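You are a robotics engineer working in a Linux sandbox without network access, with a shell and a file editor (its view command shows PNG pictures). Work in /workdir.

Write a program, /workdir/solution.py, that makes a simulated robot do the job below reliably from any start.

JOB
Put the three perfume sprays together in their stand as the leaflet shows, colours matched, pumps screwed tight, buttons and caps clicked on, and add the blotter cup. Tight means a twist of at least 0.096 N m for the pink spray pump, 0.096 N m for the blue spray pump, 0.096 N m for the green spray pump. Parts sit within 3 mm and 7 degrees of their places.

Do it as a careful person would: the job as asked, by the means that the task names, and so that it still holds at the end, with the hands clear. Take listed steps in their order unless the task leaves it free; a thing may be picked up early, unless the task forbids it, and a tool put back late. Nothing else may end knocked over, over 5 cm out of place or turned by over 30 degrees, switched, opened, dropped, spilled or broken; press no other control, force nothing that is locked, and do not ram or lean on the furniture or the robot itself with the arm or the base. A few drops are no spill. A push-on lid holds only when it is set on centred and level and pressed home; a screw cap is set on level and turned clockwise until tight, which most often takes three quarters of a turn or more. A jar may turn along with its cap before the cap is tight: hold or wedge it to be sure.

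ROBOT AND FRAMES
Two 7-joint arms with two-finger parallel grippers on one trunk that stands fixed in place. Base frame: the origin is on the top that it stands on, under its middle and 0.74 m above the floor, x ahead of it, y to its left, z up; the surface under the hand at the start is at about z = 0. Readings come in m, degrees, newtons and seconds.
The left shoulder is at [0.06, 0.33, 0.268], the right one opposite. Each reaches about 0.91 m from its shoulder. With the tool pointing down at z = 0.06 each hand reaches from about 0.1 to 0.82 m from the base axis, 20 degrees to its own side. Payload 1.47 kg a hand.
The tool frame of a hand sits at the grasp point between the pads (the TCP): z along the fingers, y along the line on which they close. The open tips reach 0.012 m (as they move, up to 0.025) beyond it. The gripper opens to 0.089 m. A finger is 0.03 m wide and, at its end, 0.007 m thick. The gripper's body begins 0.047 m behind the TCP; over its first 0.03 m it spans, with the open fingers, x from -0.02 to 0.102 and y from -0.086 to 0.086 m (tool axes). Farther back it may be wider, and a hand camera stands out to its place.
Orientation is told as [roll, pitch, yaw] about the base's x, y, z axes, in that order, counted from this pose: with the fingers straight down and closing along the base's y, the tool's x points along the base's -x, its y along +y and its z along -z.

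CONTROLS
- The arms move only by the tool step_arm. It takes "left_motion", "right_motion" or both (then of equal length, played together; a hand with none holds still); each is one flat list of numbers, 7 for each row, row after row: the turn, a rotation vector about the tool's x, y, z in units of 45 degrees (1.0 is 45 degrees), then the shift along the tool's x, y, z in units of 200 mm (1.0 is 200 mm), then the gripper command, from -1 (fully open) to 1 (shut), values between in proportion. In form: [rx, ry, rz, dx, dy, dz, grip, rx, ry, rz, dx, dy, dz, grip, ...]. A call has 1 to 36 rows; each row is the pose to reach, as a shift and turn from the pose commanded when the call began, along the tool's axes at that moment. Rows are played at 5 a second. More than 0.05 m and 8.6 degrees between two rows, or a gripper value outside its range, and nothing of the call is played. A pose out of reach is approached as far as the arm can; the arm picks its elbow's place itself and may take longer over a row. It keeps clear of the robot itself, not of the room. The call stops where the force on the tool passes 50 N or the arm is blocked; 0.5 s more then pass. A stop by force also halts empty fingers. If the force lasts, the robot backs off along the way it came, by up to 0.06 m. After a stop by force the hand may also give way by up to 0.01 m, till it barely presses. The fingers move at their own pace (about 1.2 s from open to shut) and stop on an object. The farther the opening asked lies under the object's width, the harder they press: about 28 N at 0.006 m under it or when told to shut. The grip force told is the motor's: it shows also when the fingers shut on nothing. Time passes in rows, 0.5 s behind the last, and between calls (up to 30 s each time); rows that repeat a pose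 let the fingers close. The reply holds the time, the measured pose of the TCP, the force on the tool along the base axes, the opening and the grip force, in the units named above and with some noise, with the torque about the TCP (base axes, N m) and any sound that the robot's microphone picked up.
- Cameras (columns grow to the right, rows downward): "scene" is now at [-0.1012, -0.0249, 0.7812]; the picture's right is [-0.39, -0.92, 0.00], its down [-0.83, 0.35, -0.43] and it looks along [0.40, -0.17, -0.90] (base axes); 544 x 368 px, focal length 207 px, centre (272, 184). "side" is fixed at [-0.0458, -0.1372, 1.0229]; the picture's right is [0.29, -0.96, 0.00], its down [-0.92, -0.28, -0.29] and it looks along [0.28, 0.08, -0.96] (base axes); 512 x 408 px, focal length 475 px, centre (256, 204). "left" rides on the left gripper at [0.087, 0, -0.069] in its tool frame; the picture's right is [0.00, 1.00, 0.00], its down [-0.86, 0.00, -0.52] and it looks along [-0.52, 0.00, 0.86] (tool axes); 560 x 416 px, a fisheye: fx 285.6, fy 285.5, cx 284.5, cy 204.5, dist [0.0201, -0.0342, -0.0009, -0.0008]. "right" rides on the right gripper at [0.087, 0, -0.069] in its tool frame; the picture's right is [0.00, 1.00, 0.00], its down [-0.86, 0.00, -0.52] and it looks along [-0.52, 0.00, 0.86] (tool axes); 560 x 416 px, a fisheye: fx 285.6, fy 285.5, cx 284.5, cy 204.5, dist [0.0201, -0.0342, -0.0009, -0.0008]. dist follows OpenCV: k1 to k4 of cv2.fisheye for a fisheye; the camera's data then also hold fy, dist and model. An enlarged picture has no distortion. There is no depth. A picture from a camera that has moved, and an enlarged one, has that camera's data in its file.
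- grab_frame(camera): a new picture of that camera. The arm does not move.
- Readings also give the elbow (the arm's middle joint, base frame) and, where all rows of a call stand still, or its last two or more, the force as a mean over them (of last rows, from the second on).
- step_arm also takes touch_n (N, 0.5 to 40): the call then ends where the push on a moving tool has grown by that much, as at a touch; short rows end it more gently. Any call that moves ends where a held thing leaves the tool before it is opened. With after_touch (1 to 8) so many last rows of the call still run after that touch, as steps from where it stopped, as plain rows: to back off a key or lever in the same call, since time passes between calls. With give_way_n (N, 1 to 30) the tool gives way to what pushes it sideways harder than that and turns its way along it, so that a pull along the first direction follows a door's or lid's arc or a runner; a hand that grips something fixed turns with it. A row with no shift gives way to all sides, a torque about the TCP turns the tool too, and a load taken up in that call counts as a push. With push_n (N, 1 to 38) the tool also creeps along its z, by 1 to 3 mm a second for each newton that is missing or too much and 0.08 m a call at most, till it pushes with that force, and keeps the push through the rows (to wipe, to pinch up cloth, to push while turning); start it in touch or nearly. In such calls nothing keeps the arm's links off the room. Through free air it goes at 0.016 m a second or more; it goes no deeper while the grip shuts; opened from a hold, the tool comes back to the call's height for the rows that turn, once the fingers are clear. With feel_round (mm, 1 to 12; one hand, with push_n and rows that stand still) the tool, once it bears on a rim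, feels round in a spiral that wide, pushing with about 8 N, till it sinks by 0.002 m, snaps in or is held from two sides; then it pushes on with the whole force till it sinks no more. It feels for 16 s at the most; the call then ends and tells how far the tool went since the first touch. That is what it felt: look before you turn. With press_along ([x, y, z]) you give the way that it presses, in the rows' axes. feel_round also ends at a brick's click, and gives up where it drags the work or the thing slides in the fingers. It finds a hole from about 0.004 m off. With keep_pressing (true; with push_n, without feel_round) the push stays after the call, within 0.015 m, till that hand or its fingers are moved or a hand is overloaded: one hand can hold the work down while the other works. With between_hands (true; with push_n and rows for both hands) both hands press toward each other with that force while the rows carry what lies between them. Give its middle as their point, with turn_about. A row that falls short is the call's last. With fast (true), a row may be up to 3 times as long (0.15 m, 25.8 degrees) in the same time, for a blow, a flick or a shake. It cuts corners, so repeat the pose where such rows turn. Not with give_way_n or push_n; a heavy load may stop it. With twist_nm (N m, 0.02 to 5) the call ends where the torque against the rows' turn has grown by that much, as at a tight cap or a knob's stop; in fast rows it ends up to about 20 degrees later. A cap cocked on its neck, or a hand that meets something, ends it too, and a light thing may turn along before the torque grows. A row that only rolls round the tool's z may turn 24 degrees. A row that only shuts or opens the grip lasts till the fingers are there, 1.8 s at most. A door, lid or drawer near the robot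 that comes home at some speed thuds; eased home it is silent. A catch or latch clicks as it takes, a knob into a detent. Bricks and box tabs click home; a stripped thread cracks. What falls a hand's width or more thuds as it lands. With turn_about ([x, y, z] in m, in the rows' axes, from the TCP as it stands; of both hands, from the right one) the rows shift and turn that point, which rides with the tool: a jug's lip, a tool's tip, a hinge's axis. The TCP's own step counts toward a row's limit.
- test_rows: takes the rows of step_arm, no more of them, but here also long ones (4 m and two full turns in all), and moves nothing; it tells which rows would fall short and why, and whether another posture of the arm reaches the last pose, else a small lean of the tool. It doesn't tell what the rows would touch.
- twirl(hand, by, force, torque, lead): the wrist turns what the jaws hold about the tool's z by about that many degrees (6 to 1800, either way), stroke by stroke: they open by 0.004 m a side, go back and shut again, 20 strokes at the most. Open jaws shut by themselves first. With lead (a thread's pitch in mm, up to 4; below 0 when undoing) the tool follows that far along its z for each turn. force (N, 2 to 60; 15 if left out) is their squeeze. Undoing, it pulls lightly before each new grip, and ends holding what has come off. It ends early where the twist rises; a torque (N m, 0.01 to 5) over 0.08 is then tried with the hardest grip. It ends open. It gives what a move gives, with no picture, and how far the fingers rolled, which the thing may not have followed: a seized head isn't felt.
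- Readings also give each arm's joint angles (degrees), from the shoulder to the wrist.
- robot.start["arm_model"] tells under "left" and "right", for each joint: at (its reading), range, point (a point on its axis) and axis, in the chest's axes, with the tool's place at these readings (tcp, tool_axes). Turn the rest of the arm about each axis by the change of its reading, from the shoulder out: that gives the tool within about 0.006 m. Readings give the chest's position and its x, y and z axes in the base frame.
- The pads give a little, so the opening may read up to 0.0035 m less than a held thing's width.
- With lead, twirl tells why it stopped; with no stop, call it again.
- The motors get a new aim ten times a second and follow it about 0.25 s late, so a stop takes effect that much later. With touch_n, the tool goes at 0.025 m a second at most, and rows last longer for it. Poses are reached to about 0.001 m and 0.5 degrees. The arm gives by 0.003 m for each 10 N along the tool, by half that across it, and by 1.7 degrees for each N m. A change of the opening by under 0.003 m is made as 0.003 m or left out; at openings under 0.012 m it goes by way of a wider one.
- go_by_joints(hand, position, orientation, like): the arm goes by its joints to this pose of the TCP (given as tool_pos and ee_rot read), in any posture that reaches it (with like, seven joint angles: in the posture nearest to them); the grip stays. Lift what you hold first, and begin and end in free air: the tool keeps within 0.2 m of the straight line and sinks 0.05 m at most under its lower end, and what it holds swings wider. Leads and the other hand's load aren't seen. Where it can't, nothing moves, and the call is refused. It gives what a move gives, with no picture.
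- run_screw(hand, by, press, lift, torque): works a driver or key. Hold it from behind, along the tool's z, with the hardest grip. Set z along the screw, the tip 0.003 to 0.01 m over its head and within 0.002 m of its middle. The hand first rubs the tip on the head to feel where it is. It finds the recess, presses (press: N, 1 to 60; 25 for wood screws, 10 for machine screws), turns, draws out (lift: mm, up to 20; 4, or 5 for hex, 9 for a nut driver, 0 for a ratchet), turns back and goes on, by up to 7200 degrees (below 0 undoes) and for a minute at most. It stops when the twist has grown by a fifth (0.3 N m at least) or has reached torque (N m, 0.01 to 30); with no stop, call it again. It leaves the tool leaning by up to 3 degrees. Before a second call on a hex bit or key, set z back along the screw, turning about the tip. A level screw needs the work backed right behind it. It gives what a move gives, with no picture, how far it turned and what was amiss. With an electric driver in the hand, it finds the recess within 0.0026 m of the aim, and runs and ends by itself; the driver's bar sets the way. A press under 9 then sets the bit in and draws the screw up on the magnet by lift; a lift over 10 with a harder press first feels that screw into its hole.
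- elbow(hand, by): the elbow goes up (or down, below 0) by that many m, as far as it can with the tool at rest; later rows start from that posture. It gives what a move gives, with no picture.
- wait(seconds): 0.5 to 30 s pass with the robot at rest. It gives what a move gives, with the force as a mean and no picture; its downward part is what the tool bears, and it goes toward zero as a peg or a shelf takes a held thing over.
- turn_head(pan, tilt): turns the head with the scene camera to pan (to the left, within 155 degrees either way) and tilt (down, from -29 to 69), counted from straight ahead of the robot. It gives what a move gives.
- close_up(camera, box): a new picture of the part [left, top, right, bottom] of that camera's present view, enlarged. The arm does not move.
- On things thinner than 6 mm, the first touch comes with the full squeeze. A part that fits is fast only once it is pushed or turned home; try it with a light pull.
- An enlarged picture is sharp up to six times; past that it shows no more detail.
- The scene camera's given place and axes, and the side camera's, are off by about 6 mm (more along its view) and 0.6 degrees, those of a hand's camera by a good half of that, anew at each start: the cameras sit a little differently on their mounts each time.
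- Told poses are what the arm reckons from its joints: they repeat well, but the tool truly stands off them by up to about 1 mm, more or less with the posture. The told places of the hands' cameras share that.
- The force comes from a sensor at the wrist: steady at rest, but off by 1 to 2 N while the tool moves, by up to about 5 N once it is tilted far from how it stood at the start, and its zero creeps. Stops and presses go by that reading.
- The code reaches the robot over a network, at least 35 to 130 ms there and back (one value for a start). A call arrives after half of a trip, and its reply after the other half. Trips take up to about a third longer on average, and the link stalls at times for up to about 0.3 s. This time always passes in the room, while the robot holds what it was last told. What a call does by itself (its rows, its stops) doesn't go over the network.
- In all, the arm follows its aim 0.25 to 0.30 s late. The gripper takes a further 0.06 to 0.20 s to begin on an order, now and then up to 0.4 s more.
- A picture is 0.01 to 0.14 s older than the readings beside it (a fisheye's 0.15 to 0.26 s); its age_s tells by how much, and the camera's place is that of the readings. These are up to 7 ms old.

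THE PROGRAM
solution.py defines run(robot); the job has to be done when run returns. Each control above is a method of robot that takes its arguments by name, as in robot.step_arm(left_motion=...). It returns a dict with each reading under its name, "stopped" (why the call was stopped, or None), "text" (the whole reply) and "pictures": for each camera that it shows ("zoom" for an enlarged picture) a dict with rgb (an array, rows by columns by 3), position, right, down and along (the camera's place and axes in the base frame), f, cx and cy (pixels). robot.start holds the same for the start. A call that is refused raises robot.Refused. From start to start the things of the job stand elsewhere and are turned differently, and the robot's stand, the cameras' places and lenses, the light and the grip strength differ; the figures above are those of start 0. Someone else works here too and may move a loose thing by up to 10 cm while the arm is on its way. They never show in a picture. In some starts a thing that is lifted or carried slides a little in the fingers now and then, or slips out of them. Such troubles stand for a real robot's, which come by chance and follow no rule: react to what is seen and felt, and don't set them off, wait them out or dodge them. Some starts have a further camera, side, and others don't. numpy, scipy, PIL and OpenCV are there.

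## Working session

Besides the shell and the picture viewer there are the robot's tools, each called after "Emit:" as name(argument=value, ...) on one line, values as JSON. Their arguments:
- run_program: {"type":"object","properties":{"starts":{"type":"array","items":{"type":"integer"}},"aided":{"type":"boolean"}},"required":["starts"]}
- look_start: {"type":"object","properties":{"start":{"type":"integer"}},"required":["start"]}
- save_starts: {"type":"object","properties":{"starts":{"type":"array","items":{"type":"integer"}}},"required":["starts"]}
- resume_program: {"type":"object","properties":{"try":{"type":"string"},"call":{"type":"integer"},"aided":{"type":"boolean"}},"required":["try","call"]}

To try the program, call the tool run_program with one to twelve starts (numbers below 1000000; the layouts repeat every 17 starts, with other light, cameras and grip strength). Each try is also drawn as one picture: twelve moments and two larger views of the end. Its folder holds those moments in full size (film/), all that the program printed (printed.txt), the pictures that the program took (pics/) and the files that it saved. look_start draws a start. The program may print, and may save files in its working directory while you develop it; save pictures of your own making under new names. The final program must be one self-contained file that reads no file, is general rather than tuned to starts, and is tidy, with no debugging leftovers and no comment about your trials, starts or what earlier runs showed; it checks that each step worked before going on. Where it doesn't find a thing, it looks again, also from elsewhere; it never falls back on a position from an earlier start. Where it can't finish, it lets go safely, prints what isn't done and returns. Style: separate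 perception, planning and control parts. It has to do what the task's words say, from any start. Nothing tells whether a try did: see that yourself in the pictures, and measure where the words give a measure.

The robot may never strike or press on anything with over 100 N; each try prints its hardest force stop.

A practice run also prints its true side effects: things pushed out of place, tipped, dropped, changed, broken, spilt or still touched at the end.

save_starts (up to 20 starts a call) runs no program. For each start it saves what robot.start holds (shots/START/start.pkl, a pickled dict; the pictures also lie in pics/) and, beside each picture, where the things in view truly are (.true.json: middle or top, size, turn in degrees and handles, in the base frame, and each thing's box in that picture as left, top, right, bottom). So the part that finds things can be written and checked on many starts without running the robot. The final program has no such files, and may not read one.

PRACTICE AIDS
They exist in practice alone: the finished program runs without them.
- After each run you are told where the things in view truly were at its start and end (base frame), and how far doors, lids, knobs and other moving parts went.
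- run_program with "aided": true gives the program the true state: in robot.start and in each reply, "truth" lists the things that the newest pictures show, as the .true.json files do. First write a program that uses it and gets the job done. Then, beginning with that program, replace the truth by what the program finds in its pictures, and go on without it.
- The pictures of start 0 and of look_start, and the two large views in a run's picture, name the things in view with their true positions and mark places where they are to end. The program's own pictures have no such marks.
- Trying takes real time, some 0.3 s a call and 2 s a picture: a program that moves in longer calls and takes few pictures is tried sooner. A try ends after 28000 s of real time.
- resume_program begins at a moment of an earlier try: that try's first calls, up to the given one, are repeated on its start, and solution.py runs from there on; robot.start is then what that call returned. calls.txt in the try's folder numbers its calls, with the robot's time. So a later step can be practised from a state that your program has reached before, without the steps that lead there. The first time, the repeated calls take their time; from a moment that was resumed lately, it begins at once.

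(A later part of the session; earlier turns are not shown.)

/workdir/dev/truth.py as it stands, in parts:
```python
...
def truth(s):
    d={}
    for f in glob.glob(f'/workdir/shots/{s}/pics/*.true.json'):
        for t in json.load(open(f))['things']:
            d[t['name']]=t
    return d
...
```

```bash
cd /workdir && cat src/00_head.py src/10_geometry.py src/20_solids.py src/25_models.py src/30_view.py src/35_fit.py
```

```text
"""Assemble the perfume spray set with two arms and their hand cameras."""

import collections
import copy
import functools
import itertools

import cv2
import numpy as np
from scipy import ndimage
from scipy.spatial.transform import Rotation


# ----------------------------------------------------------------------------
# Geometry
# ----------------------------------------------------------------------------

X, Y, Z = np.eye(3)
FINGERS_DOWN = np.diag([-1.0, 1.0, -1.0])


def unit(vector):
    vector = np.asarray(vector, float)
    return vector / np.maximum(np.linalg.norm(vector, axis=-1, keepdims=True), 1e-12)


def turn(axis, degrees):
    return Rotation.from_rotvec(unit(axis) * np.radians(degrees)).as_matrix()


def frame(axes=None, origin=(0, 0, 0)):
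    pose = np.eye(4)
    if axes is not None:
        pose[:3, :3] = axes
    pose[:3, 3] = origin
    return pose


def inverse(pose):
    return frame(pose[:3, :3].T, -pose[:3, :3].T @ pose[:3, 3])


def transform(pose, points):
    return np.asarray(points) @ pose[:3, :3].T + pose[:3, 3]


def shifted(pose, offset):
    return frame(pose[:3, :3], pose[:3, 3] + offset)


def heading(vector):
    return np.degrees(np.arctan2(vector[1], vector[0]))


def wrap(degrees):
    return (degrees + 180.0) % 360.0 - 180.0


def angle_between(a, b):
    return np.degrees(np.arccos(np.clip(unit(a) @ unit(b), -1, 1)))


def gap_between(a, b):
    """Distance (m) and turn (degrees) between two poses."""
    return (np.linalg.norm(a[:3, 3] - b[:3, 3]),
            np.degrees(Rotation.from_matrix(a[:3, :3].T @ b[:3, :3]).magnitude()))


def axes_along(z, x_hint=X):
    """Right-handed axes with the given z, and x as near to the hint as can be."""
    z = unit(z)
    y = np.cross(z, x_hint)
    y = unit(y if np.linalg.norm(y) > 1e-6 else np.cross(z, Y))
    return np.column_stack([np.cross(y, z), y, z])


def tool_axes(yaw, lean=0.0):
    """Fingers down, turned by yaw; a positive lean lifts the camera's side."""
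    return turn(Z, yaw) @ turn(Y, lean) @ FINGERS_DOWN


def blend(a, b, share):
    spin = Rotation.from_matrix(a[:3, :3].T @ b[:3, :3]).as_rotvec()
    return frame(a[:3, :3] @ Rotation.from_rotvec(spin * share).as_matrix(),
                 a[:3, 3] + share * (b[:3, 3] - a[:3, 3]))


def subdivide(poses, length, degrees):
    """The poses after the first, with more in between so that no step is too long."""
    steps = []
    for a, b in zip(poses, poses[1:]):
        distance, angle = gap_between(a, b)
        count = max(1, int(np.ceil(max(distance / length, angle / degrees))))
        steps += [blend(a, b, k / count) for k in range(1, count + 1)]
    return steps


# ----------------------------------------------------------------------------
# Solids: the convex pieces that every model is made of
# ----------------------------------------------------------------------------

class Box:
    def __init__(self, x, y, z, paint=None, rounding=0.0):
        low, high = np.array([x, y, z], float).T
        self.centre, self.half = (low + high) / 2, (high - low) / 2
        self.paint, self.rounding = paint, rounding
        self.radius = np.linalg.norm(self.half)
        signs = np.array(list(itertools.product((-1, 1), repeat=3)))
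        bulges = unit([b for b in itertools.product((0, 1), repeat=3) if any(b)])
        corners = self.half - rounding + rounding * bulges[:7 if rounding else 1]
        self.vertices = self.centre + (signs[:, None] * corners).reshape(-1, 3)

    def distance(self, points):
        over = np.abs(points - self.centre) - self.half + self.rounding
        return (np.linalg.norm(np.maximum(over, 0), axis=-1)
                + np.minimum(over.max(axis=-1), 0) - self.rounding)

    def skin(self, spacing):
        """Points spread over the surface."""
        lines = [np.linspace(-h, h, int(np.ceil(2 * h / spacing)) + 1) for h in self.half]
        grid = np.stack(np.meshgrid(*lines), -1).reshape(-1, 3)
        return self.centre + grid[np.isclose(np.abs(grid), self.half).any(axis=1)]


class Cylinder:
    """Round about the z axis."""

    def __init__(self, r, z, paint=None, rounding=0.0):
        self.r, self.z, self.paint = r, z, paint
        self.centre, self.half = Z * np.mean(z), (z[1] - z[0]) / 2
        self.radius = np.hypot(r, self.half)
        inset = 0.3 * rounding
        profile = {(r - rounding, 0), (r - inset, inset), (r, rounding)}
        self.vertices = np.vstack([self.ring(radius, end, 48) for radius, rise in sorted(profile)
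                                   for end in (z[0] + rise, z[1] - rise)])

    @staticmethod
    def ring(r, z, count):
        angles = np.arange(count) * 2 * np.pi / count
        return np.column_stack([r * np.cos(angles), r * np.sin(angles), np.full(count, z)])

    def distance(self, points):
        side = np.hypot(points[..., 0], points[..., 1]) - self.r
        end = np.abs(points[..., 2] - self.centre[2]) - self.half
        return np.hypot(np.maximum(side, 0), np.maximum(end, 0)) + np.minimum(np.maximum(side, end), 0)

    def skin(self, spacing):
        count = 4 * int(np.ceil(np.pi * self.r / 2 / spacing))
        levels = np.linspace(*self.z, int(np.ceil(2 * self.half / spacing)) + 1)
        return np.vstack([self.ring(self.r, z, count) for z in levels] + [np.outer(self.z, Z)])


# ----------------------------------------------------------------------------
# Models of the kit and of the robot (metres)
# ----------------------------------------------------------------------------

COLOURS = ("pink", "blue", "green")
HANDS = ("left", "right")

STAND_TOP = 0.028
POCKET_FLOOR = 0.008
POCKETS = (-0.093, -0.031, 0.031)
CUP_POCKET = 0.093
BOTTLE_SHOULDER, BOTTLE_TOP = 0.052, 0.061
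COLLAR_TOP, CROWN_TOP, STEM_TOP, TUBE_END = 0.0124, 0.0206, 0.0286, -0.0343


def both_ways(half):
    return -half, half


def solids_of(kind, colour=None):
    """A thing's solids, its main one first. Its z runs up through it as it is assembled."""
    if kind == "bottle":
        return [Box(both_ways(0.0179), both_ways(0.0119), (0, BOTTLE_SHOULDER), colour, 0.0015),
                Cylinder(0.0069, (BOTTLE_SHOULDER, BOTTLE_TOP), colour, 0.0005)]
    if kind == "pump":
        return [Cylinder(0.0121, (0, COLLAR_TOP), colour, 0.0006),
                Cylinder(0.0084, (COLLAR_TOP, CROWN_TOP), "gold", 0.0012),
                Cylinder(0.0019, (CROWN_TOP, STEM_TOP), "white", 0.0008),
                Cylinder(0.0015, (TUBE_END, 0.002), "white", 0.0007)]
    if kind == "button":
        return [Cylinder(0.0065, (0, 0.013), colour, 0.0007)]
    if kind == "cap":
        return [Cylinder(0.012, (0, 0.027), colour, 0.0007)]
    if kind == "cup":
        return [Cylinder(0.0168, (0, 0.052), "gold", 0.0005), Cylinder(0.0135, (0.052, 0.083))]
    if kind == "stand":
        x, y = both_ways(0.125), both_ways(0.036)
        return [Box(x, y, (STAND_TOP - 1e-5, STAND_TOP), "white"), Box(x, y, (0, STAND_TOP - 0.002))]
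    x, top = both_ways(0.085), both_ways(0.022)
    return [Box(x, top, (0.042, 0.05), "walnut"), Box(x, both_ways(0.03), (0, 0.008), "walnut"),
            Box((0.075, 0.085), top, (0.008, 0.042), "walnut"),
            Box((-0.085, -0.075), top, (0.008, 0.042), "walnut")]


class Thing:
    def __init__(self, kind, colour=None, pose=None, solids=None):
        self.kind, self.colour = kind, colour
        self.name = f"{colour} {kind}" if colour else kind
        self.solids = solids or solids_of(kind, colour)
        self.pose = pose
        self.vertices = np.vstack([solid.vertices for solid in self.solids])
        self.middle = (self.vertices.min(axis=0) + self.vertices.max(axis=0)) / 2
        self.radius = np.linalg.norm(self.vertices - self.middle, axis=1).max()

    def at(self, pose):
        twin = copy.copy(self)
        twin.pose = pose
        return twin

    @property
    def centre(self):
        return transform(self.pose, self.middle)

    @property
    def axis(self):
        return self.pose[:3, 2]

    @property
    def bottom(self):
        return transform(self.pose, self.vertices)[:, 2].min()

    def distance(self, points):
        local = transform(inverse(self.pose), points)
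        return np.min([solid.distance(local) for solid in self.solids], axis=0)


def fingertip(opening):
    """How far the fingers reach past the TCP: they ride on a swinging link."""
    return np.sqrt(0.055 ** 2 - (opening / 2 - 0.009) ** 2) - 0.03004


def finger_solids(opening):
    """Per side: plate with pad, rib, and the links behind them, in the tool frame."""
    face, tip = opening / 2, fingertip(opening)
    pieces = [(0.0155, 0.0, 0.007, 0.040, 0.0005), (0.008, 0.007, 0.014, 0.040, 0.0115),
              (0.016, 0.002, 0.020, 0.060, 0.038), (0.010, 0.015, 0.034, 0.075, 0.047),
              (0.010, 0.015, 0.044, 0.105, 0.062)]
    return [Box(both_ways(x), sorted((side * (face + inner), side * (face + outer))), (tip - back, tip - front))
            for x, inner, outer, back, front in pieces for side in (-1, 1)]


GRIPPER_BODY = [
    Box(both_ways(0.024), both_ways(0.053), (-0.085, -0.047)),
    Box(both_ways(0.033), both_ways(0.052), (-0.120, -0.085)),
    Box(both_ways(0.038), both_ways(0.047), (-0.155, -0.120)),
    Box(both_ways(0.038), (-0.055, 0.038), (-0.190, -0.155)),
    Box((-0.057, -0.030), both_ways(0.019), (-0.127, -0.080)),
    Box((0.073, 0.111), both_ways(0.016), (-0.104, -0.064)),
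    Box((0.035, 0.085), both_ways(0.008), (-0.130, -0.088)),
]


def gripper_at(tool, opening):
    return Thing("gripper", pose=tool, solids=finger_solids(opening) + GRIPPER_BODY)


# ----------------------------------------------------------------------------
# Perception: pictures, colours and outlines
# ----------------------------------------------------------------------------

def ramp(value, low, high):
    return np.clip((value - low) / (high - low), 0, 1)


class View:
    """An undistorted picture with its camera. Colours are judged against the table's."""

    def __init__(self, picture, camera, tool, opening, blockers=()):
        self.rgb = np.asarray(picture["rgb"])
        self.f = picture["f"]
        self.middle = np.array([picture["cx"], picture["cy"]]) - 0.5
        self.size = np.array(self.rgb.shape[1::-1])
        self.tool, self.opening = tool, opening
        self.blockers = [gripper_at(tool, opening), *blockers]
        self.place_camera(camera)
        self.scores = {}

    def place_camera(self, camera):
        self.camera, self.to_camera, self.eye = camera, inverse(camera), camera[:3, 3]

    def project(self, points):
        local = transform(self.to_camera, points)
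        return self.middle + self.f * local[..., :2] / np.maximum(local[..., 2:], 1e-3)

    def depth(self, points):
        return transform(self.to_camera, points)[..., 2]

    def shows(self, points, border=2):
        pixels = self.project(points)
        return ((pixels > border) & (pixels < self.size - 1 - border)).all(axis=-1)

    def ray(self, pixel):
        return unit(self.camera[:3, :3] @ np.append((np.asarray(pixel) - self.middle) / self.f, 1))

    def plane_map(self, plane):
        """Homography from (x, y, 1) in the given frame to the picture."""
        lens = np.array([[self.f, 0, self.middle[0]], [0, self.f, self.middle[1]], [0, 0, 1]])
        return lens @ (self.to_camera @ plane)[:3, [0, 1, 3]]

    @staticmethod
    def sample(image, pixels):
        flat = np.asarray(pixels, np.float32).reshape(-1, pixels.shape[-2], 2)
        values = cv2.remap(image, flat, None, cv2.INTER_LINEAR, borderMode=cv2.BORDER_REPLICATE)
        return values.reshape(pixels.shape[:-1] + image.shape[2:])

    def smooth(self):
        return cv2.GaussianBlur(self.rgb.astype(np.float32), (0, 0), 0.7)

    def tones(self):
        """Log red/green, log blue/green and log brightness, each less the table's."""
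        log = np.log(self.smooth + 4)
        red, blue, light = log[..., 0] - log[..., 1], log[..., 2] - log[..., 1], log.mean(axis=2)
        wood = (red > 0.08) & (red < 0.42) & (blue < -0.15) & (blue > -0.55) & (light > np.log(55))
        table = ([np.median(t[wood]) for t in (red, blue, light)] if wood.mean() > 0.03
                 else (0.2, -0.28, np.log(130)))
        return [t - np.float32(level) for t, level in zip((red, blue, light), table)]

    def score(self, paint):
        """How much each pixel looks like this paint, from 0 to 1."""
        if paint not in self.scores:
            self.scores[paint] = PAINTS[paint](*self.tones).astype(np.float32)
        return self.scores[paint]

    def find_edges(self, pixels, normals, paint, reach):
        """Where the paint ends along each outward normal: offsets (px) and how clear the edge is."""
        step, side = 0.5, 6
        count = int(np.ceil(reach / step))
        along = np.arange(-count - side, count + side + 1) * step
        profile = self.sample(self.score(paint), pixels[:, None] + along[:, None] * normals[:, None])
        total = np.cumsum(profile, axis=1)
        at = np.arange(side, len(along) - side)
        drop = ((total[:, at - 1] - total[:, at - side]) - (total[:, at + side - 1] - total[:, at])) / (side - 1)
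        best = np.argmax(drop * np.exp(-0.5 * (along[at] / (1.2 * reach)) ** 2), axis=1)
        clarity = drop[np.arange(len(pixels)), best] * ((best > 0) & (best < len(at) - 1))
        offsets = along[at][best]
        window = np.arange(-side, side + 1) * step
        for _ in range(2):
            colours = self.sample(self.smooth, pixels[:, None] + (offsets[:, None] + window)[..., None] * normals[:, None])
            inner, outer = colours[:, :2].mean(axis=1), colours[:, -2:].mean(axis=1)
            contrast = inner - outer
            share = np.einsum("nkc,nc->nk", colours - outer[:, None], contrast)
            share = np.clip(share / np.maximum((contrast ** 2).sum(axis=1), 1)[:, None], 0, 1)
            offsets = offsets + (share.sum(axis=1) - len(window) / 2) * step
        return offsets, clarity


def whiteness(red, blue):
    return 0.83 * blue - 0.55 * red


PAINTS = {
    "pink": lambda r, b, l: ramp(r + b, 0.25, 0.55) * ramp(r, -0.05, 0.1) * ramp(b - r, 0.62, 0.45)
    * ramp(b, -0.02, 0.1) * ramp(l, -1.7, -1.3),
    "blue": lambda r, b, l: ramp(b - r, 0.65, 1.0) * ramp(r, 0.15, -0.05) * ramp(b, 0.3, 0.5) * ramp(l, -2.2, -1.8),
    "green": lambda r, b, l: ramp(np.minimum(-r - 0.05, -r - b), 0.12, 0.42) * ramp(l, -2.2, -1.8),
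    "gold": lambda r, b, l: ramp(-b, 0.22, 0.48) * ramp(r, -0.22, -0.08),
    "white": lambda r, b, l: ramp(whiteness(r, b) + 0.3 * np.clip(l, -0.3, 0.5), 0.05, 0.3)
    * ramp(np.hypot(r + 0.16, b - 0.23), 0.4, 0.25) * ramp(l, -1.0, -0.6),
    "black": lambda r, b, l: ramp(l, -0.65, -1.15),
    "walnut": lambda r, b, l: ramp(r + 0.45 * b - 0.22 * np.clip(l, -0.9, 0.2), 0.05, 0.17)
    * ramp(r + b, 0.45, 0.3) * ramp(b, -0.5, -0.35),
}


def silhouette(view, pose, solid):
    """The solid's outline in the picture: its corners in pixels and in the model's frame."""
    pixels = view.project(transform(pose, solid.vertices))
    order = cv2.convexHull(pixels.astype(np.float32), returnPoints=False)[:, 0]
    return pixels[order], solid.vertices[order]


def outline_samples(view, pose, solid, count):
    """Model points spread along the solid's outline, with their outward normals in the picture."""
    pixels, corners = silhouette(view, pose, solid)
    sides = np.roll(pixels, -1, axis=0) - pixels
    lengths = np.linalg.norm(sides, axis=1) + 1e-9
    ends = np.cumsum(lengths)
    count = int(np.clip(ends[-1] / 2.5, 8, count))
    at = (np.arange(count) + 0.5) * ends[-1] / count
    k = np.searchsorted(ends, at)
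    share = 1 - (ends[k] - at) / lengths[k]
    points = corners[k] + share[:, None] * (np.roll(corners, -1, axis=0)[k] - corners[k])
    normals = unit(sides[k] @ [[0, -1], [1, 0]])
    normals *= np.sign(((pixels[k] - pixels.mean(axis=0)) * normals).sum(axis=1))[:, None]
    return points, normals


# ----------------------------------------------------------------------------
# Perception: fitting models to pictures
# ----------------------------------------------------------------------------

def hidden(view, points, thing, skip=None, paint=None, margin=0.0012):
    """Which points the thing covers in this view, or backs with the same paint."""
    eye, local = transform(inverse(thing.pose), view.eye), transform(inverse(thing.pose), points)
    lengths = np.linalg.norm(local - eye, axis=1)
    rays = (local - eye) / lengths[:, None]
    covered = np.zeros(len(points), bool)
    for solid in thing.solids:
        nearest = rays @ (solid.centre - eye)
        close = np.linalg.norm(eye + nearest[:, None] * rays - solid.centre, axis=1) < solid.radius + margin
        if solid is skip or not close.any():
            continue
        steps = nearest[close, None] + np.linspace(-1, 1, int(np.clip(solid.radius / 0.0012, 8, 48))) * solid.radius
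        if paint is None or solid.paint != paint:
            steps = np.minimum(steps, lengths[close, None] - margin)
        steps = np.maximum(steps, 0.03)
        covered[close] |= solid.distance(eye + steps[..., None] * rays[close, None]).min(axis=1) < margin
    return covered


def visible_outline(view, thing, others):
    """For each painted solid: its paint, and the outline points and normals that the view can show."""
    blockers = [other for other in others + view.blockers if other.name != thing.name]
    for solid in thing.solids:
        if solid.paint is None:
            continue
        points, normals = outline_samples(view, thing.pose, solid, 160 if solid.radius > 0.05 else 70)
        points = transform(thing.pose, points)
        margin = 0.0006 + 2 * np.linalg.norm(view.eye - thing.centre) / view.f
        keep = view.shows(points, 5) & ~hidden(view, points, thing, solid, solid.paint, margin)
        for other in blockers:
            if keep.any():
                keep[keep] = ~hidden(view, points[keep], other, None, solid.paint, margin)
        if keep.any():
            yield solid.paint, points[keep], normals[keep]


def edge_gaps(view, paint, points, normals, reach):
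    """How far (m) the seen edge lies outside each point, how clear it is, and the way that it is measured."""
    depth = view.depth(points)
    scale = depth / view.f
    pixels = view.project(points)
    offsets, clarity = view.find_edges(pixels, normals, paint, np.clip(reach / np.median(scale), 2.5, 70))
    across = np.column_stack([normals, -((pixels - view.middle) * normals).sum(axis=1) / view.f])
    return offsets * scale, clarity, across @ view.camera[:3, :3].T, scale


Fit = collections.namedtuple("Fit", "pose agreement samples")


def fit_thing(thing, views, others, shift, spin, reach):
    """Move the model till its outline lies on the pictures' edges.

    shift (m) and spin (degrees) tell how far its place may be off, along and about the base
    axes. The agreement is the share of the visible outline that has an edge close by.
    """
    leeway = np.concatenate([np.broadcast_to(shift, 3), np.radians(np.broadcast_to(spin, 3))]) + 1e-7
    pose, moved, agreeing = thing.pose, np.zeros(6), []
    for search in [max(reach * 0.55 ** k, 0.001) for k in range(int(np.log(reach / 0.001) / 0.6) + 3)]:
        pivot = transform(pose, thing.solids[0].centre)
        slopes, gaps, weights, spreads, agreeing = [], [], [], [], []
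        for view in views:
            for paint, points, normals in visible_outline(view, thing.at(pose), others):
                gap, clarity, across, scale = edge_gaps(view, paint, points, normals, search)
                slopes.append(np.hstack([across, np.cross(points - pivot, across)]))
                gaps.append(gap)
                weights.append(ramp(clarity, 0.15, 0.5) / (0.0002 + 0.7 * scale) ** 2)
                spreads.append(np.maximum(0.35 * search, 0.7 * scale))
                agreeing.append((clarity > 0.2) & (np.abs(gap) < 0.0005 + 0.8 * scale))
        if not gaps:
            return Fit(pose, 0.0, 0)
        slopes, gaps, weights, spreads = map(np.concatenate, (slopes, gaps, weights, spreads))
        step = np.zeros(6)
        for _ in range(4):
            weighted = slopes.T * weights / (1 + ((gaps - slopes @ step) / spreads) ** 2)
            step = np.linalg.solve(weighted @ slopes + np.diag(leeway ** -2), weighted @ gaps - moved / leeway ** 2)
        moved += step
        pose = frame(Rotation.from_rotvec(step[3:]).as_matrix(), pivot + step[:3]) @ shifted(pose, -pivot)
    agreeing = np.concatenate(agreeing)
    return Fit(pose, agreeing.mean(), len(agreeing))


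# Straight pieces of a finger's outline: two ends and the outward side, as (x, out from the pad, z from the tip).
FINGER_EDGES = np.array([
    [(0.016, 0.003, -0.00252), (0.016, 0.006, -0.00252), (0, 0, 1)],
    [(0.016, 0.00689, -0.005), (0.016, 0.00689, -0.015), (0, 1, 0)],
    [(0.00787, 0.0139, -0.016), (0.00787, 0.0139, -0.029), (0, 1, 0)],
    [(0.011, -0.0002, -0.00169), (-0.011, -0.0002, -0.00169), (0, -1, 0)],
    [(-0.01405, -0.0002, -0.005), (-0.01405, -0.0002, -0.033), (0, -1, 0)],
])


def finger_outline(view):
    """Points on both fingers' outlines with their normals, for a view in the tool's frame."""
    share = np.linspace(0, 1, 8)[:, None, None]
    start, end, outward = FINGER_EDGES.transpose(1, 0, 2)
    line = start + share * (end - start) + (0, view.opening / 2, fingertip(view.opening))
    points, ahead, beside = (np.vstack([p.reshape(-1, 3), p.reshape(-1, 3) * (1, -1, 1)])
                             for p in (line, line + 0.1 * (end - start), line + 0.001 * outward))
    pixels = view.project(points)
    normals = unit((view.project(ahead) - pixels) @ [[0, -1], [1, 0]])
    return points, normals * np.sign(((view.project(beside) - pixels) * normals).sum(axis=1))[:, None]


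def fit_mount(views, mount):
    """The camera's true place on the gripper, from pictures of its own fingers."""
    leeway = np.array([0.004] * 3 + [np.radians(0.5)] * 3)
    moved = np.zeros(6)
    for search in (0.006, 0.005, 0.003, 0.002, 0.001, 0.0007, 0.0005):
        slopes, gaps, clear = [], [], []
        for view in views:
            view.place_camera(mount)
            points, normals = finger_outline(view)
            gap, clarity, across, _ = edge_gaps(view, "black", points, normals, search)
            slopes.append(-np.hstack([across, np.cross(points - view.eye, across)]))
            gaps.append(gap)
            clear.append((clarity > 0.3) & view.shows(points, 5))
        slopes, gaps, clear = map(np.concatenate, (slopes, gaps, clear))
        step = np.zeros(6)
        for _ in range(5):
            weighted = slopes.T * clear / (0.0001 ** 2 + (0.0001 * (gaps - slopes @ step) / (0.25 * search)) ** 2)
            step = np.linalg.solve(weighted @ slopes + np.diag(leeway ** -2), weighted @ gaps - moved / leeway ** 2)
        moved += step
        mount = frame(Rotation.from_rotvec(step[3:]).as_matrix() @ mount[:3, :3], mount[:3, 3] + step[:3])
    return mount, np.mean(clear & (np.abs(gaps) < 0.00015))
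```

```bash
cd /workdir && cat dev/explib.py dev/explib2.py dev/ctl0.py dev/kin0.py dev/logs.py dev/mont.py dev/truth.py; ls runs/006_start0 runs/006_start0/pics
```

```text
import numpy as np, cv2, pickle, time
from scipy.spatial.transform import Rotation as Rot
np.set_printoptions(precision=4, suppress=True, linewidth=160)
R0=np.diag([-1.,1,-1])
def rpy(r,p,y): return Rot.from_euler('xyz',[r,p,y],degrees=True).as_matrix()@R0
def ori(yaw,tilt=0): return rpy(0,tilt,yaw)
def to_rpy(R): return Rot.from_matrix(R@R0).as_euler('xyz',degrees=True)
def gcmd(w): return float(np.clip(1-2*w/0.089,-1,1))
class X:
    def __init__(s,robot):
        s.r=robot; s.last=robot.start; s.log=[]; s.g={h:gcmd(robot.start[h+'_grip_width']) if robot.start[h+'_grasp_force']<5 else 1. for h in('left','right')}
        s.truth={}; s.note('start',{},robot.start)
    def note(s,name,kw,r):
        for t in r.get('truth') or []: s.truth[t['name']]=t
        if 'left_tool_pos' in r: s.last=r
        s.log.append((name,kw,r))
    def call(s,name,**kw):
        r=getattr(s.r,name)(**kw); s.note(name,kw,r); return r
    def save(s):
        pickle.dump(s.log,open('log.pkl','wb'))
    def pose(s,h): return np.array(s.last[h+'_tool_pos']),rpy(*s.last[h+'_ee_rot'])
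    def rows(s,h,p,R,g,step=0.04,turn=8,hold=1):
        p0,Ra=s.pose(h)
        if p is None: p=p0
        if R is None: R=Ra
        d=Ra.T@(np.array(p)-p0); rv=Rot.from_matrix(Ra.T@R).as_rotvec(degrees=True)
        n=max(1,int(np.ceil(max(np.linalg.norm(d)/step,np.linalg.norm(rv)/turn))))
        return [list(rv*k/n/45)+list(d*k/n/0.2)+[g] for k in list(range(1,n+1))+[n]*hold]
    def move(s,h,p=None,R=None,w=None,step=0.04,turn=8,hold=1,show=True,**kw):
        if w is not None: s.g[h]=gcmd(w)
        rows=s.rows(h,p,R,s.g[h],step,turn,hold)
        r=s.call('step_arm',**{h+'_motion':[float(x) for q in rows[:36] for x in q]},**kw)
        if len(rows)>36+hold and not r['stopped']: return s.move(h,p,R,w,step,turn,hold,show,**kw)
        if show: s.show(h,r,p)
        return r
    def grip(s,h,w,**kw):
        s.g[h]=gcmd(w)
        r=s.call('step_arm',**{h+'_motion':[0,0,0,0,0,0,s.g[h]]*2},**kw); s.show(h,r); return r
    def show(s,h,r,p=None):
        print(len(s.log)-1,'t',r['t'],h[0],r[h+'_tool_pos'],r[h+'_ee_rot'],'F',r[h+'_ft_force'],'M',r[h+'_wrist_torque'],'w',r[h+'_grip_width'],r[h+'_grasp_force'],'J',[round(a) for a in r[h+'_joint angles']],r['stopped'] or '', [l for l in r['text'].split('\n') if not l.startswith(('left_','right_','t:','chest','head p'))] or '')
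    def px(s,h,P):
        p,R=s.pose(h); q=R.T@(np.array(P)-p)-[0.087,0,-0.069]
        c=np.array([[0,1,0],[-0.856,0,-0.517],[-0.517,0,0.856]])@q
        th=np.arctan2(np.hypot(c[0],c[1]),c[2]); k=s.r.start['pictures'].get(h) or dict(f=285.6,cx=284.5,cy=204.5)
        return np.array([k['cx'],k['cy']])+k['f']*th*c[:2]/np.hypot(c[0],c[1]),np.linalg.norm(c)
    def zoom(s,h,P,rad):
        (u,v),d=s.px(h,P); a=285*rad/d
        box=[int(max(0,u-a)),int(max(0,v-a)),int(min(560,u+a)),int(min(416,v+a))]
        return s.call('close_up',camera=h,box=box)
    def T(s,n): return np.array(s.truth[n]['centre'])
from scipy.spatial.transform import Rotation
class X2(X0):
    def __init__(s,robot):
        super().__init__(robot); s.ch={h:Chain(robot.start,h) for h in('left','right')}
    def ik(s,h,T):
        sg=-1 if h=='left' else 1; sh=np.array([0.06,-sg*0.33,0])
        w=T[:3,3]-0.25*T[:3,2]; az=heading(w-sh)
        seeds=np.radians([[sg*az,-10,0,120,0,60,j7] for j7 in (-120,0,120)])
        q,e=s.ch[h].solve(np.array([T]*3),seeds,60)
        k=np.argmin((e>1e-3)*100+np.abs(q[:,2])+np.abs(q[:,4]))
        return np.degrees(q[k]),e[k]
    def jump(s,h,T,show=False):
        q,e=s.ik(h,T)
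        if e>2e-3: print('no ik',h,T[:3,3],e); return None
        try: r=s.call('go_by_joints',hand=h,position=[float(a) for a in T[:3,3]],orientation=[float(a) for a in to_rpy(T[:3,:3])],like=[float(a) for a in q])
        except s.r.Refused as ex: print('refused',h,T[:3,3],q.round(),ex); return None
        if show: print('  like',q.round()); s.show(h,r)
        return r
    def up(s,h,z=0.25):
        p,R=s.pose(h)
        if p[2]<z-0.005: s.move(h,[p[0],p[1],z],show=False,hold=0)
    def view(s,h,P,dist,az,slant,rad,tag,off=12):
        R=tool_axes(az,31-off-slant); d=turn(Z,az)@turn(Y,-slant)@(-Z)
        T=frame(R,np.array(P)-dist*d-R@[0.087,0,-0.069])
        s.up(h); H=T.copy(); H[2,3]=max(0.25,T[2,3])
        if s.jump(h,H) is None: return
        s.move(h,T[:3,3],R,hold=2,show=False)
        r=s.zoom(h,P,rad); r['tag']=tag; return r
    def fingers(s,h):
        for w in (0.085,0.05,0.02):
            s.g[h]=gcmd(w); s.call('step_arm',**{h+'_motion':[0,0,0,0,0,0,s.g[h]]*3})
            p,R=s.pose(h); r=s.zoom(h,p+R@[0,0,0.01],0.016+w/2); r['tag']='fingers'

FULL_OPENING = 0.089
def camera_of(p): return frame(Rotation.from_matrix(np.column_stack([p["right"], p["down"], p["along"]])).as_matrix(), p["position"])
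class X3(X2):
    def __init__(s,robot,mount=None):
        super().__init__(robot); s.told=dict(MOUNT); s.mount=mount or dict(MOUNT)
    def tool(s,h): p,R=s.pose(h); return frame(R,p)
    def go(s,h,T,**kw): return s.move(h,T[:3,3],T[:3,:3],**kw)
    def shot(s,h,P,rad):
        p=s.zoom(h,P,rad)['pictures']['zoom']; tool=camera_of(p)@inverse(s.told[h])
        return View(p,tool@s.mount[h],tool,s.last[h+'_grip_width'])
    def calib(s,h):
        V=[]
        for w in (0.085,0.05,0.02):
            s.g[h]=gcmd(w); s.call('step_arm',**{h+'_motion':[0,0,0,0,0,0,s.g[h]]*3})
            V.append(s.shot(h,transform(s.tool(h),[0,0,0.01]),0.016+w/2))
        s.mount[h],q=fit_mount(V,s.told[h]); print('mount',h,(s.mount[h][:3,3]-s.told[h][:3,3])*1000,q); print(s.mount[h].tolist())
    def over(s,h,T,z=0.17):
        s.up(h,z); H=T.copy(); H[2,3]=max(z,T[2,3]); s.jump(h,H); s.go(h,T,hold=2,show=False)
    def measure(s,h,thing,T,others=[],reach=0.006,spin=(0,0,10),rad=None):
        c=thing.centre; rad=rad or thing.radius+0.01
        A=shifted(T,-0.05*T[:3,0]+0.02*Z); s.over(h,A); V=[s.shot(h,c,rad)]
        s.go(h,T,hold=2,show=False); V.append(s.shot(h,c,rad))
        f=fit_thing(thing,V,others,(0.01,0.01,0.002),spin,reach); print(thing.name,f.pose[:3,3]*1000,heading(f.pose[:3,0]),f.pose[:3,2],f[1:]); thing.pose=f.pose; s.V=V; return f
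    def inhand(s,h,thing,G):
        v=s.shot(h,transform(s.tool(h)@G,thing.middle),thing.radius+0.008)
        f=fit_thing(thing.at(v.tool@G),[v],[],0.002,3,0.003); N=inverse(v.tool)@f.pose
        print('in hand',thing.name,(N[:3,3]-G[:3,3])*1000,Rotation.from_matrix(N[:3,:3]@G[:3,:3].T).as_rotvec(degrees=True),f[1:]); return N
MOUNT={'left':frame(turn(Y,-31.13)@np.array([[0,-1,0],[1,0,0],[0,0,1.]]),[0.08822,0.00028,-0.07023]),'right':frame(turn(Y,-31.1)@np.array([[0,-1,0],[1,0,0],[0,0,1.]]),[0.08673,0.001,-0.06943])}
class Chain:
    def __init__(self, start, hand):
        model = start["arm_model"][hand]
        chest = frame(np.array(start["chest axes"]).T, start["chest position"])
        self.rest = np.radians(model["at"])
        self.low, self.high = np.radians(model["range"]).T
        self.points = transform(chest, model["point"])
        self.axes = unit(np.array(model["axis"]) @ chest[:3, :3].T)
        self.tool = chest @ frame(Rotation.from_matrix(np.array(model["tool_axes"]).T).as_matrix(), model["tcp"])
    def forward(self, joints):
        joints = np.atleast_2d(joints)
        spin = np.tile(np.eye(3), (len(joints), 1, 1)); shift = np.zeros((len(joints), 3))
        axes, points = [], []
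        for axis, point, angle in zip(self.axes, self.points, (joints - self.rest).T):
            axes.append(spin @ axis); points.append(spin @ point + shift)
            cross = np.cross(np.eye(3), axis)
            step = np.eye(3) + np.sin(angle)[:, None, None] * cross + (1 - np.cos(angle))[:, None, None] * (cross @ cross)
            spin = spin @ step
            shift = points[-1] - spin @ point
        poses = np.tile(np.eye(4), (len(joints), 1, 1))
        poses[:, :3, :3] = spin @ self.tool[:3, :3]; poses[:, :3, 3] = spin @ self.tool[:3, 3] + shift
        return poses, np.stack(axes, 1), np.stack(points, 1)
    def solve(self, goals, seeds, steps=40):
        q = np.array(seeds, float)
        for i in range(steps):
            poses, axes, points = self.forward(q)
            err = np.hstack([goals[:, :3, 3] - poses[:, :3, 3], 0.3 * Rotation.from_matrix(goals[:, :3, :3] @ poses[:, :3, :3].transpose(0, 2, 1)).as_rotvec()])
            J = np.concatenate([np.cross(axes, poses[:, None, :3, 3] - points), 0.3 * axes], 2).transpose(0, 2, 1)
            pull = np.zeros_like(q); pull[:, 2] = -0.3 * q[:, 2] * (i < steps - 6)
            dq = pull + (J.transpose(0, 2, 1) @ np.linalg.solve(J @ J.transpose(0, 2, 1) + 2e-4 * np.eye(6), (err - (J @ pull[..., None])[..., 0])[..., None]))[..., 0]
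            dq *= np.minimum(1, 0.5 / np.abs(dq).max(1, keepdims=True).clip(1e-9))
            q = np.clip(q + dq, self.low + 0.03, self.high - 0.03)
        return q, np.linalg.norm(err, axis=1)
import pickle,numpy as np
from scipy.spatial.transform import Rotation
exec(open('/workdir/src/10_geometry.py').read())
def shots(run):
    log=pickle.load(open(f'/workdir/runs/{run}/log.pkl','rb')); out=[]; last=log[0][2]
    for name,kw,r in log:
        if 'left_tool_pos' in r: last=r
        if name=='close_up':
            p=r['pictures']['zoom']; h=kw['camera']
            d=dict(p); d.update(tag=r.get('tag'),hand=h,box=kw['box'])
            d['cam']=frame(Rotation.from_matrix(np.column_stack([p['right'],p['down'],p['along']])).as_matrix(),p['position'])
            if h in('left','right'):
                d['tool']=frame(Rotation.from_euler('xyz',last[h+'_ee_rot'],degrees=True).as_matrix()@FINGERS_DOWN,last[h+'_tool_pos']); d['w']=last[h+'_grip_width']
            out.append(d)
    return out
import cv2,numpy as np,glob,sys
def mont(ims,out,cols=3,size=520,labels=None):
    t=[]
    for i,im in enumerate(ims):
        if isinstance(im,str): 
            lab=im.split('/')[-1][:-4]; im=cv2.imread(im)
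        else: lab=labels[i] if labels else str(i)
        s=size/max(im.shape[:2]); im=cv2.resize(im,None,fx=s,fy=s,interpolation=cv2.INTER_AREA if s<1 else cv2.INTER_CUBIC)
        c=np.zeros((size,size,3),np.uint8); c[:im.shape[0],:im.shape[1]]=im[:size,:size]
        cv2.putText(c,str(lab),(4,16),0,0.5,(0,255,255),1); t.append(c)
    while len(t)%cols: t.append(np.zeros_like(t[0]))
    cv2.imwrite(out,np.vstack([np.hstack(t[i:i+cols]) for i in range(0,len(t),cols)]))
if __name__=='__main__':
    mont(sys.argv[3:],'/workdir/dev/a.png',int(sys.argv[1]),int(sys.argv[2]))
import json,glob
def truth(s):
    d={}
    for f in glob.glob(f'/workdir/shots/{s}/pics/*.true.json'):
        for t in json.load(open(f))['things']:
            d[t['name']]=t
    return d
if __name__=='__main__':
    for s in range(17):
        d=truth(s)
        print('---',s,len(d))
        print('; '.join(f"{n.replace(' spray','').replace(' perfume','')} {t['centre'][0]:.2f},{t['centre'][1]:.2f} y{t['yaw']:.0f}"+(f" t{t['tilt']}" if t['tilt'] else '') for n,t in sorted(d.items())))
runs/006_start0:
calls.txt
film
film.png
log.pkl
pics
printed.txt
solution.py

runs/006_start0/pics:
000_left.json
000_left.png
000_right.json
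000_right.png
000_scene.json
000_scene.png
000_side.json
000_side.png
008_zoom.json
008_zoom.png
010_zoom.json
010_zoom.png
012_zoom.json
012_zoom.png
015_zoom.json
015_zoom.png
017_zoom.json
017_zoom.png
019_zoom.json
019_zoom.png
031_zoom.json
031_zoom.png
033_zoom.json
033_zoom.png
039_zoom.json
039_zoom.png
044_zoom.json
044_zoom.png
046_zoom.json
046_zoom.png
047_zoom.json
047_zoom.png
059_zoom.json
059_zoom.png
061_zoom.json
061_zoom.png
066_zoom.json
066_zoom.png
068_zoom.json
068_zoom.png
073_zoom.json
073_zoom.png
086_zoom.json
086_zoom.png
088_zoom.json
088_zoom.png
094_zoom.json
094_zoom.png
099_zoom.json
099_zoom.png
100_zoom.json
100_zoom.png
103_zoom.json
103_zoom.png
107_zoom.json
107_zoom.png
109_zoom.json
109_zoom.png
114_zoom.json
114_zoom.png
116_zoom.json
116_zoom.png
124_zoom.json
124_zoom.png
126_zoom.json
126_zoom.png
```

```bash
cd /workdir && P=runs/006_start0/pics && python3 dev/mont.py 4 400 $P/039_zoom.png $P/044_zoom.png $P/046_zoom.png $P/047_zoom.png $P/059_zoom.png $P/061_zoom.png $P/094_zoom.png $P/099_zoom.png $P/100_zoom.png $P/103_zoom.png $P/107_zoom.png $P/109_zoom.png
```

```text
(no output)
```

View /workdir/dev/a.png

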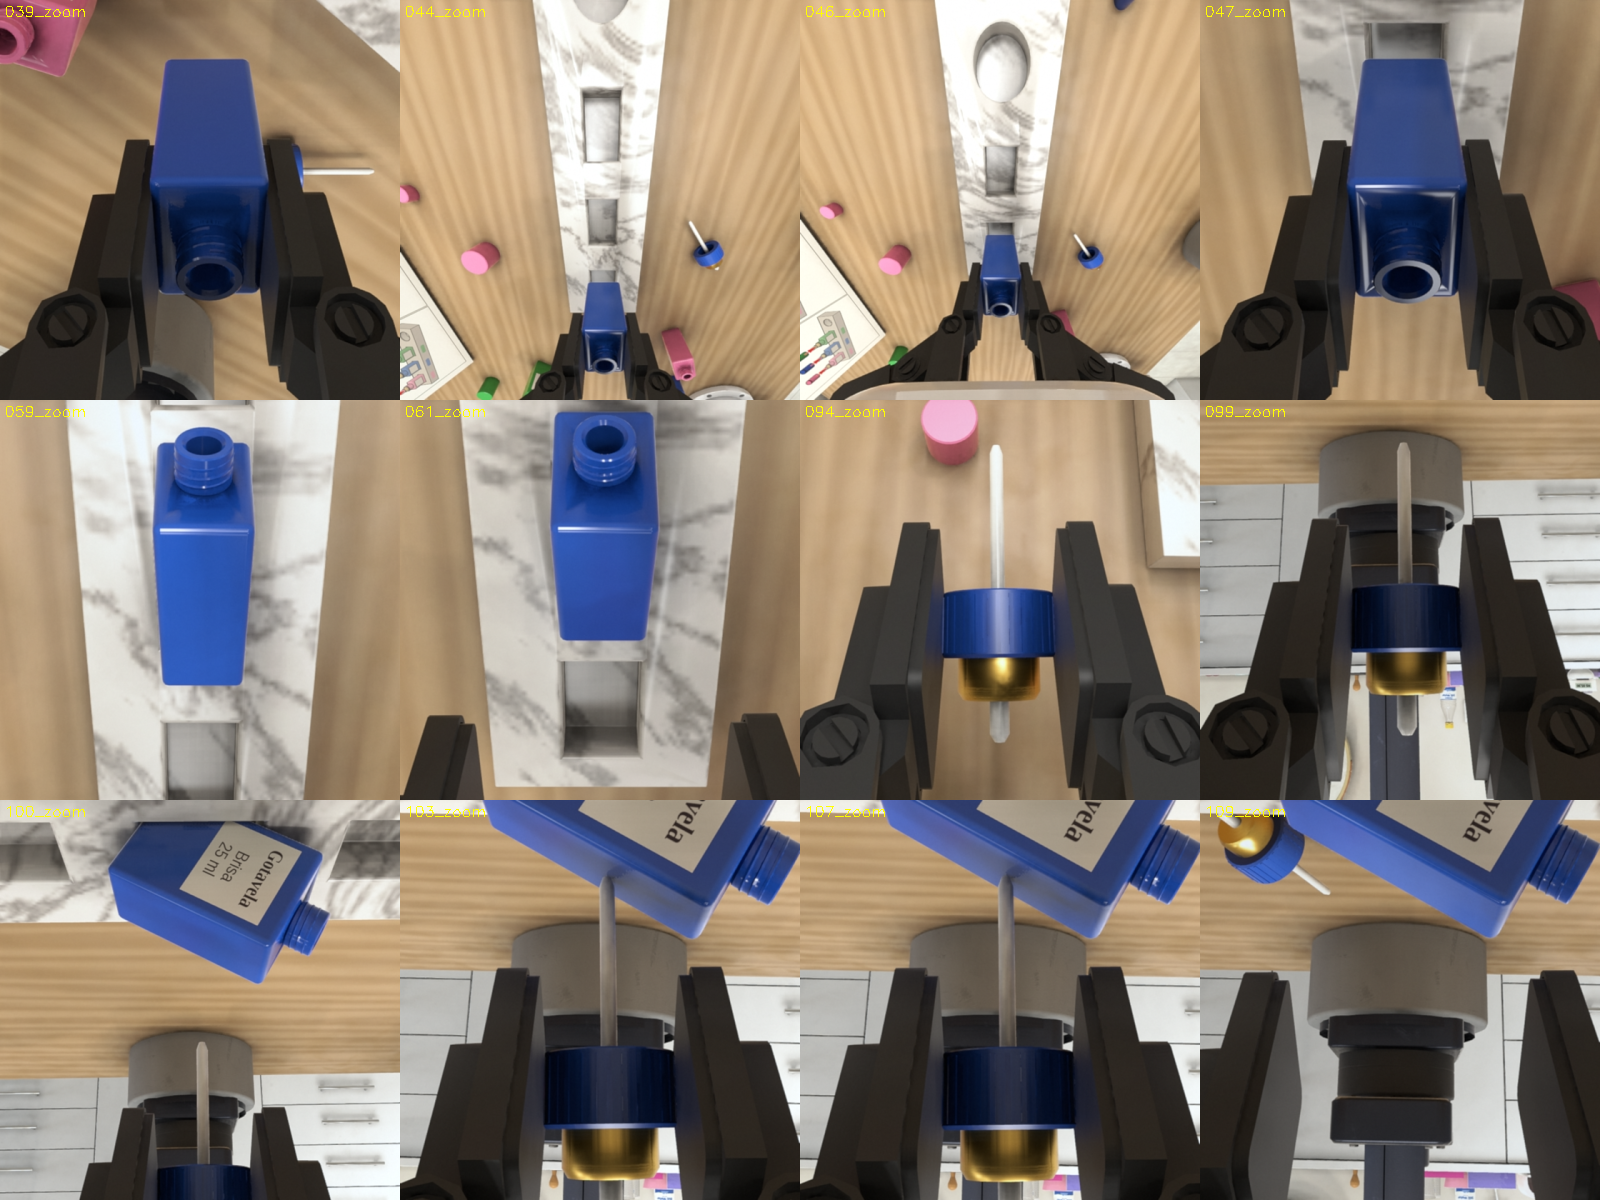

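```bash
cd /workdir && python3 -c "
import sys; sys.path.insert(0,'dev')
from truth import *
for n,t in sorted(truth(0).items()): print(n,t['centre'],t['yaw'],t.get('tilt'),t.get('size'))
"
```

```text
blotter cup [0.155, -0.216, 0.042] 121.0 0 [0.034, 0.034, 0.083]
blue perfume bottle [0.189, 0.094, 0.031] 40.0 0 [0.036, 0.024, 0.061]
blue spray button [0.186, -0.17, 0.007] -105.0 0 [0.013, 0.013, 0.013]
blue spray cap [0.153, 0.252, 0.014] 29.0 0 [0.024, 0.024, 0.027]
blue spray pump [0.165, 0.019, 0.012] 129.0 90 [0.024, 0.024, 0.063]
green perfume bottle [0.359, 0.218, 0.031] 145.0 0 [0.036, 0.024, 0.061]
green spray button [0.307, -0.391, 0.007] 161.0 0 [0.013, 0.013, 0.013]
green spray cap [0.454, 0.251, 0.014] -77.0 0 [0.024, 0.024, 0.027]
green spray pump [0.184, -0.286, 0.012] 33.0 90 [0.024, 0.024, 0.063]
marble perfume stand [0.264, -0.039, 0.014] -91.0 0 [0.25, 0.072, 0.028]
perfume spray leaflet [0.571, -0.009, 0.133] -86.0 0 [0.42, 0.193, 0.265]
pink perfume bottle [0.17, 0.154, 0.031] -72.0 0 [0.036, 0.024, 0.061]
pink spray button [0.436, -0.032, 0.007] 153.0 0 [0.013, 0.013, 0.013]
pink spray cap [0.386, 0.026, 0.014] 84.0 0 [0.024, 0.024, 0.027]
pink spray pump [0.391, -0.346, 0.012] 102.0 90 [0.024, 0.024, 0.063]
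pump holder [0.328, -0.25, 0.025] -87.0 0 [0.06, 0.17, 0.05]
```

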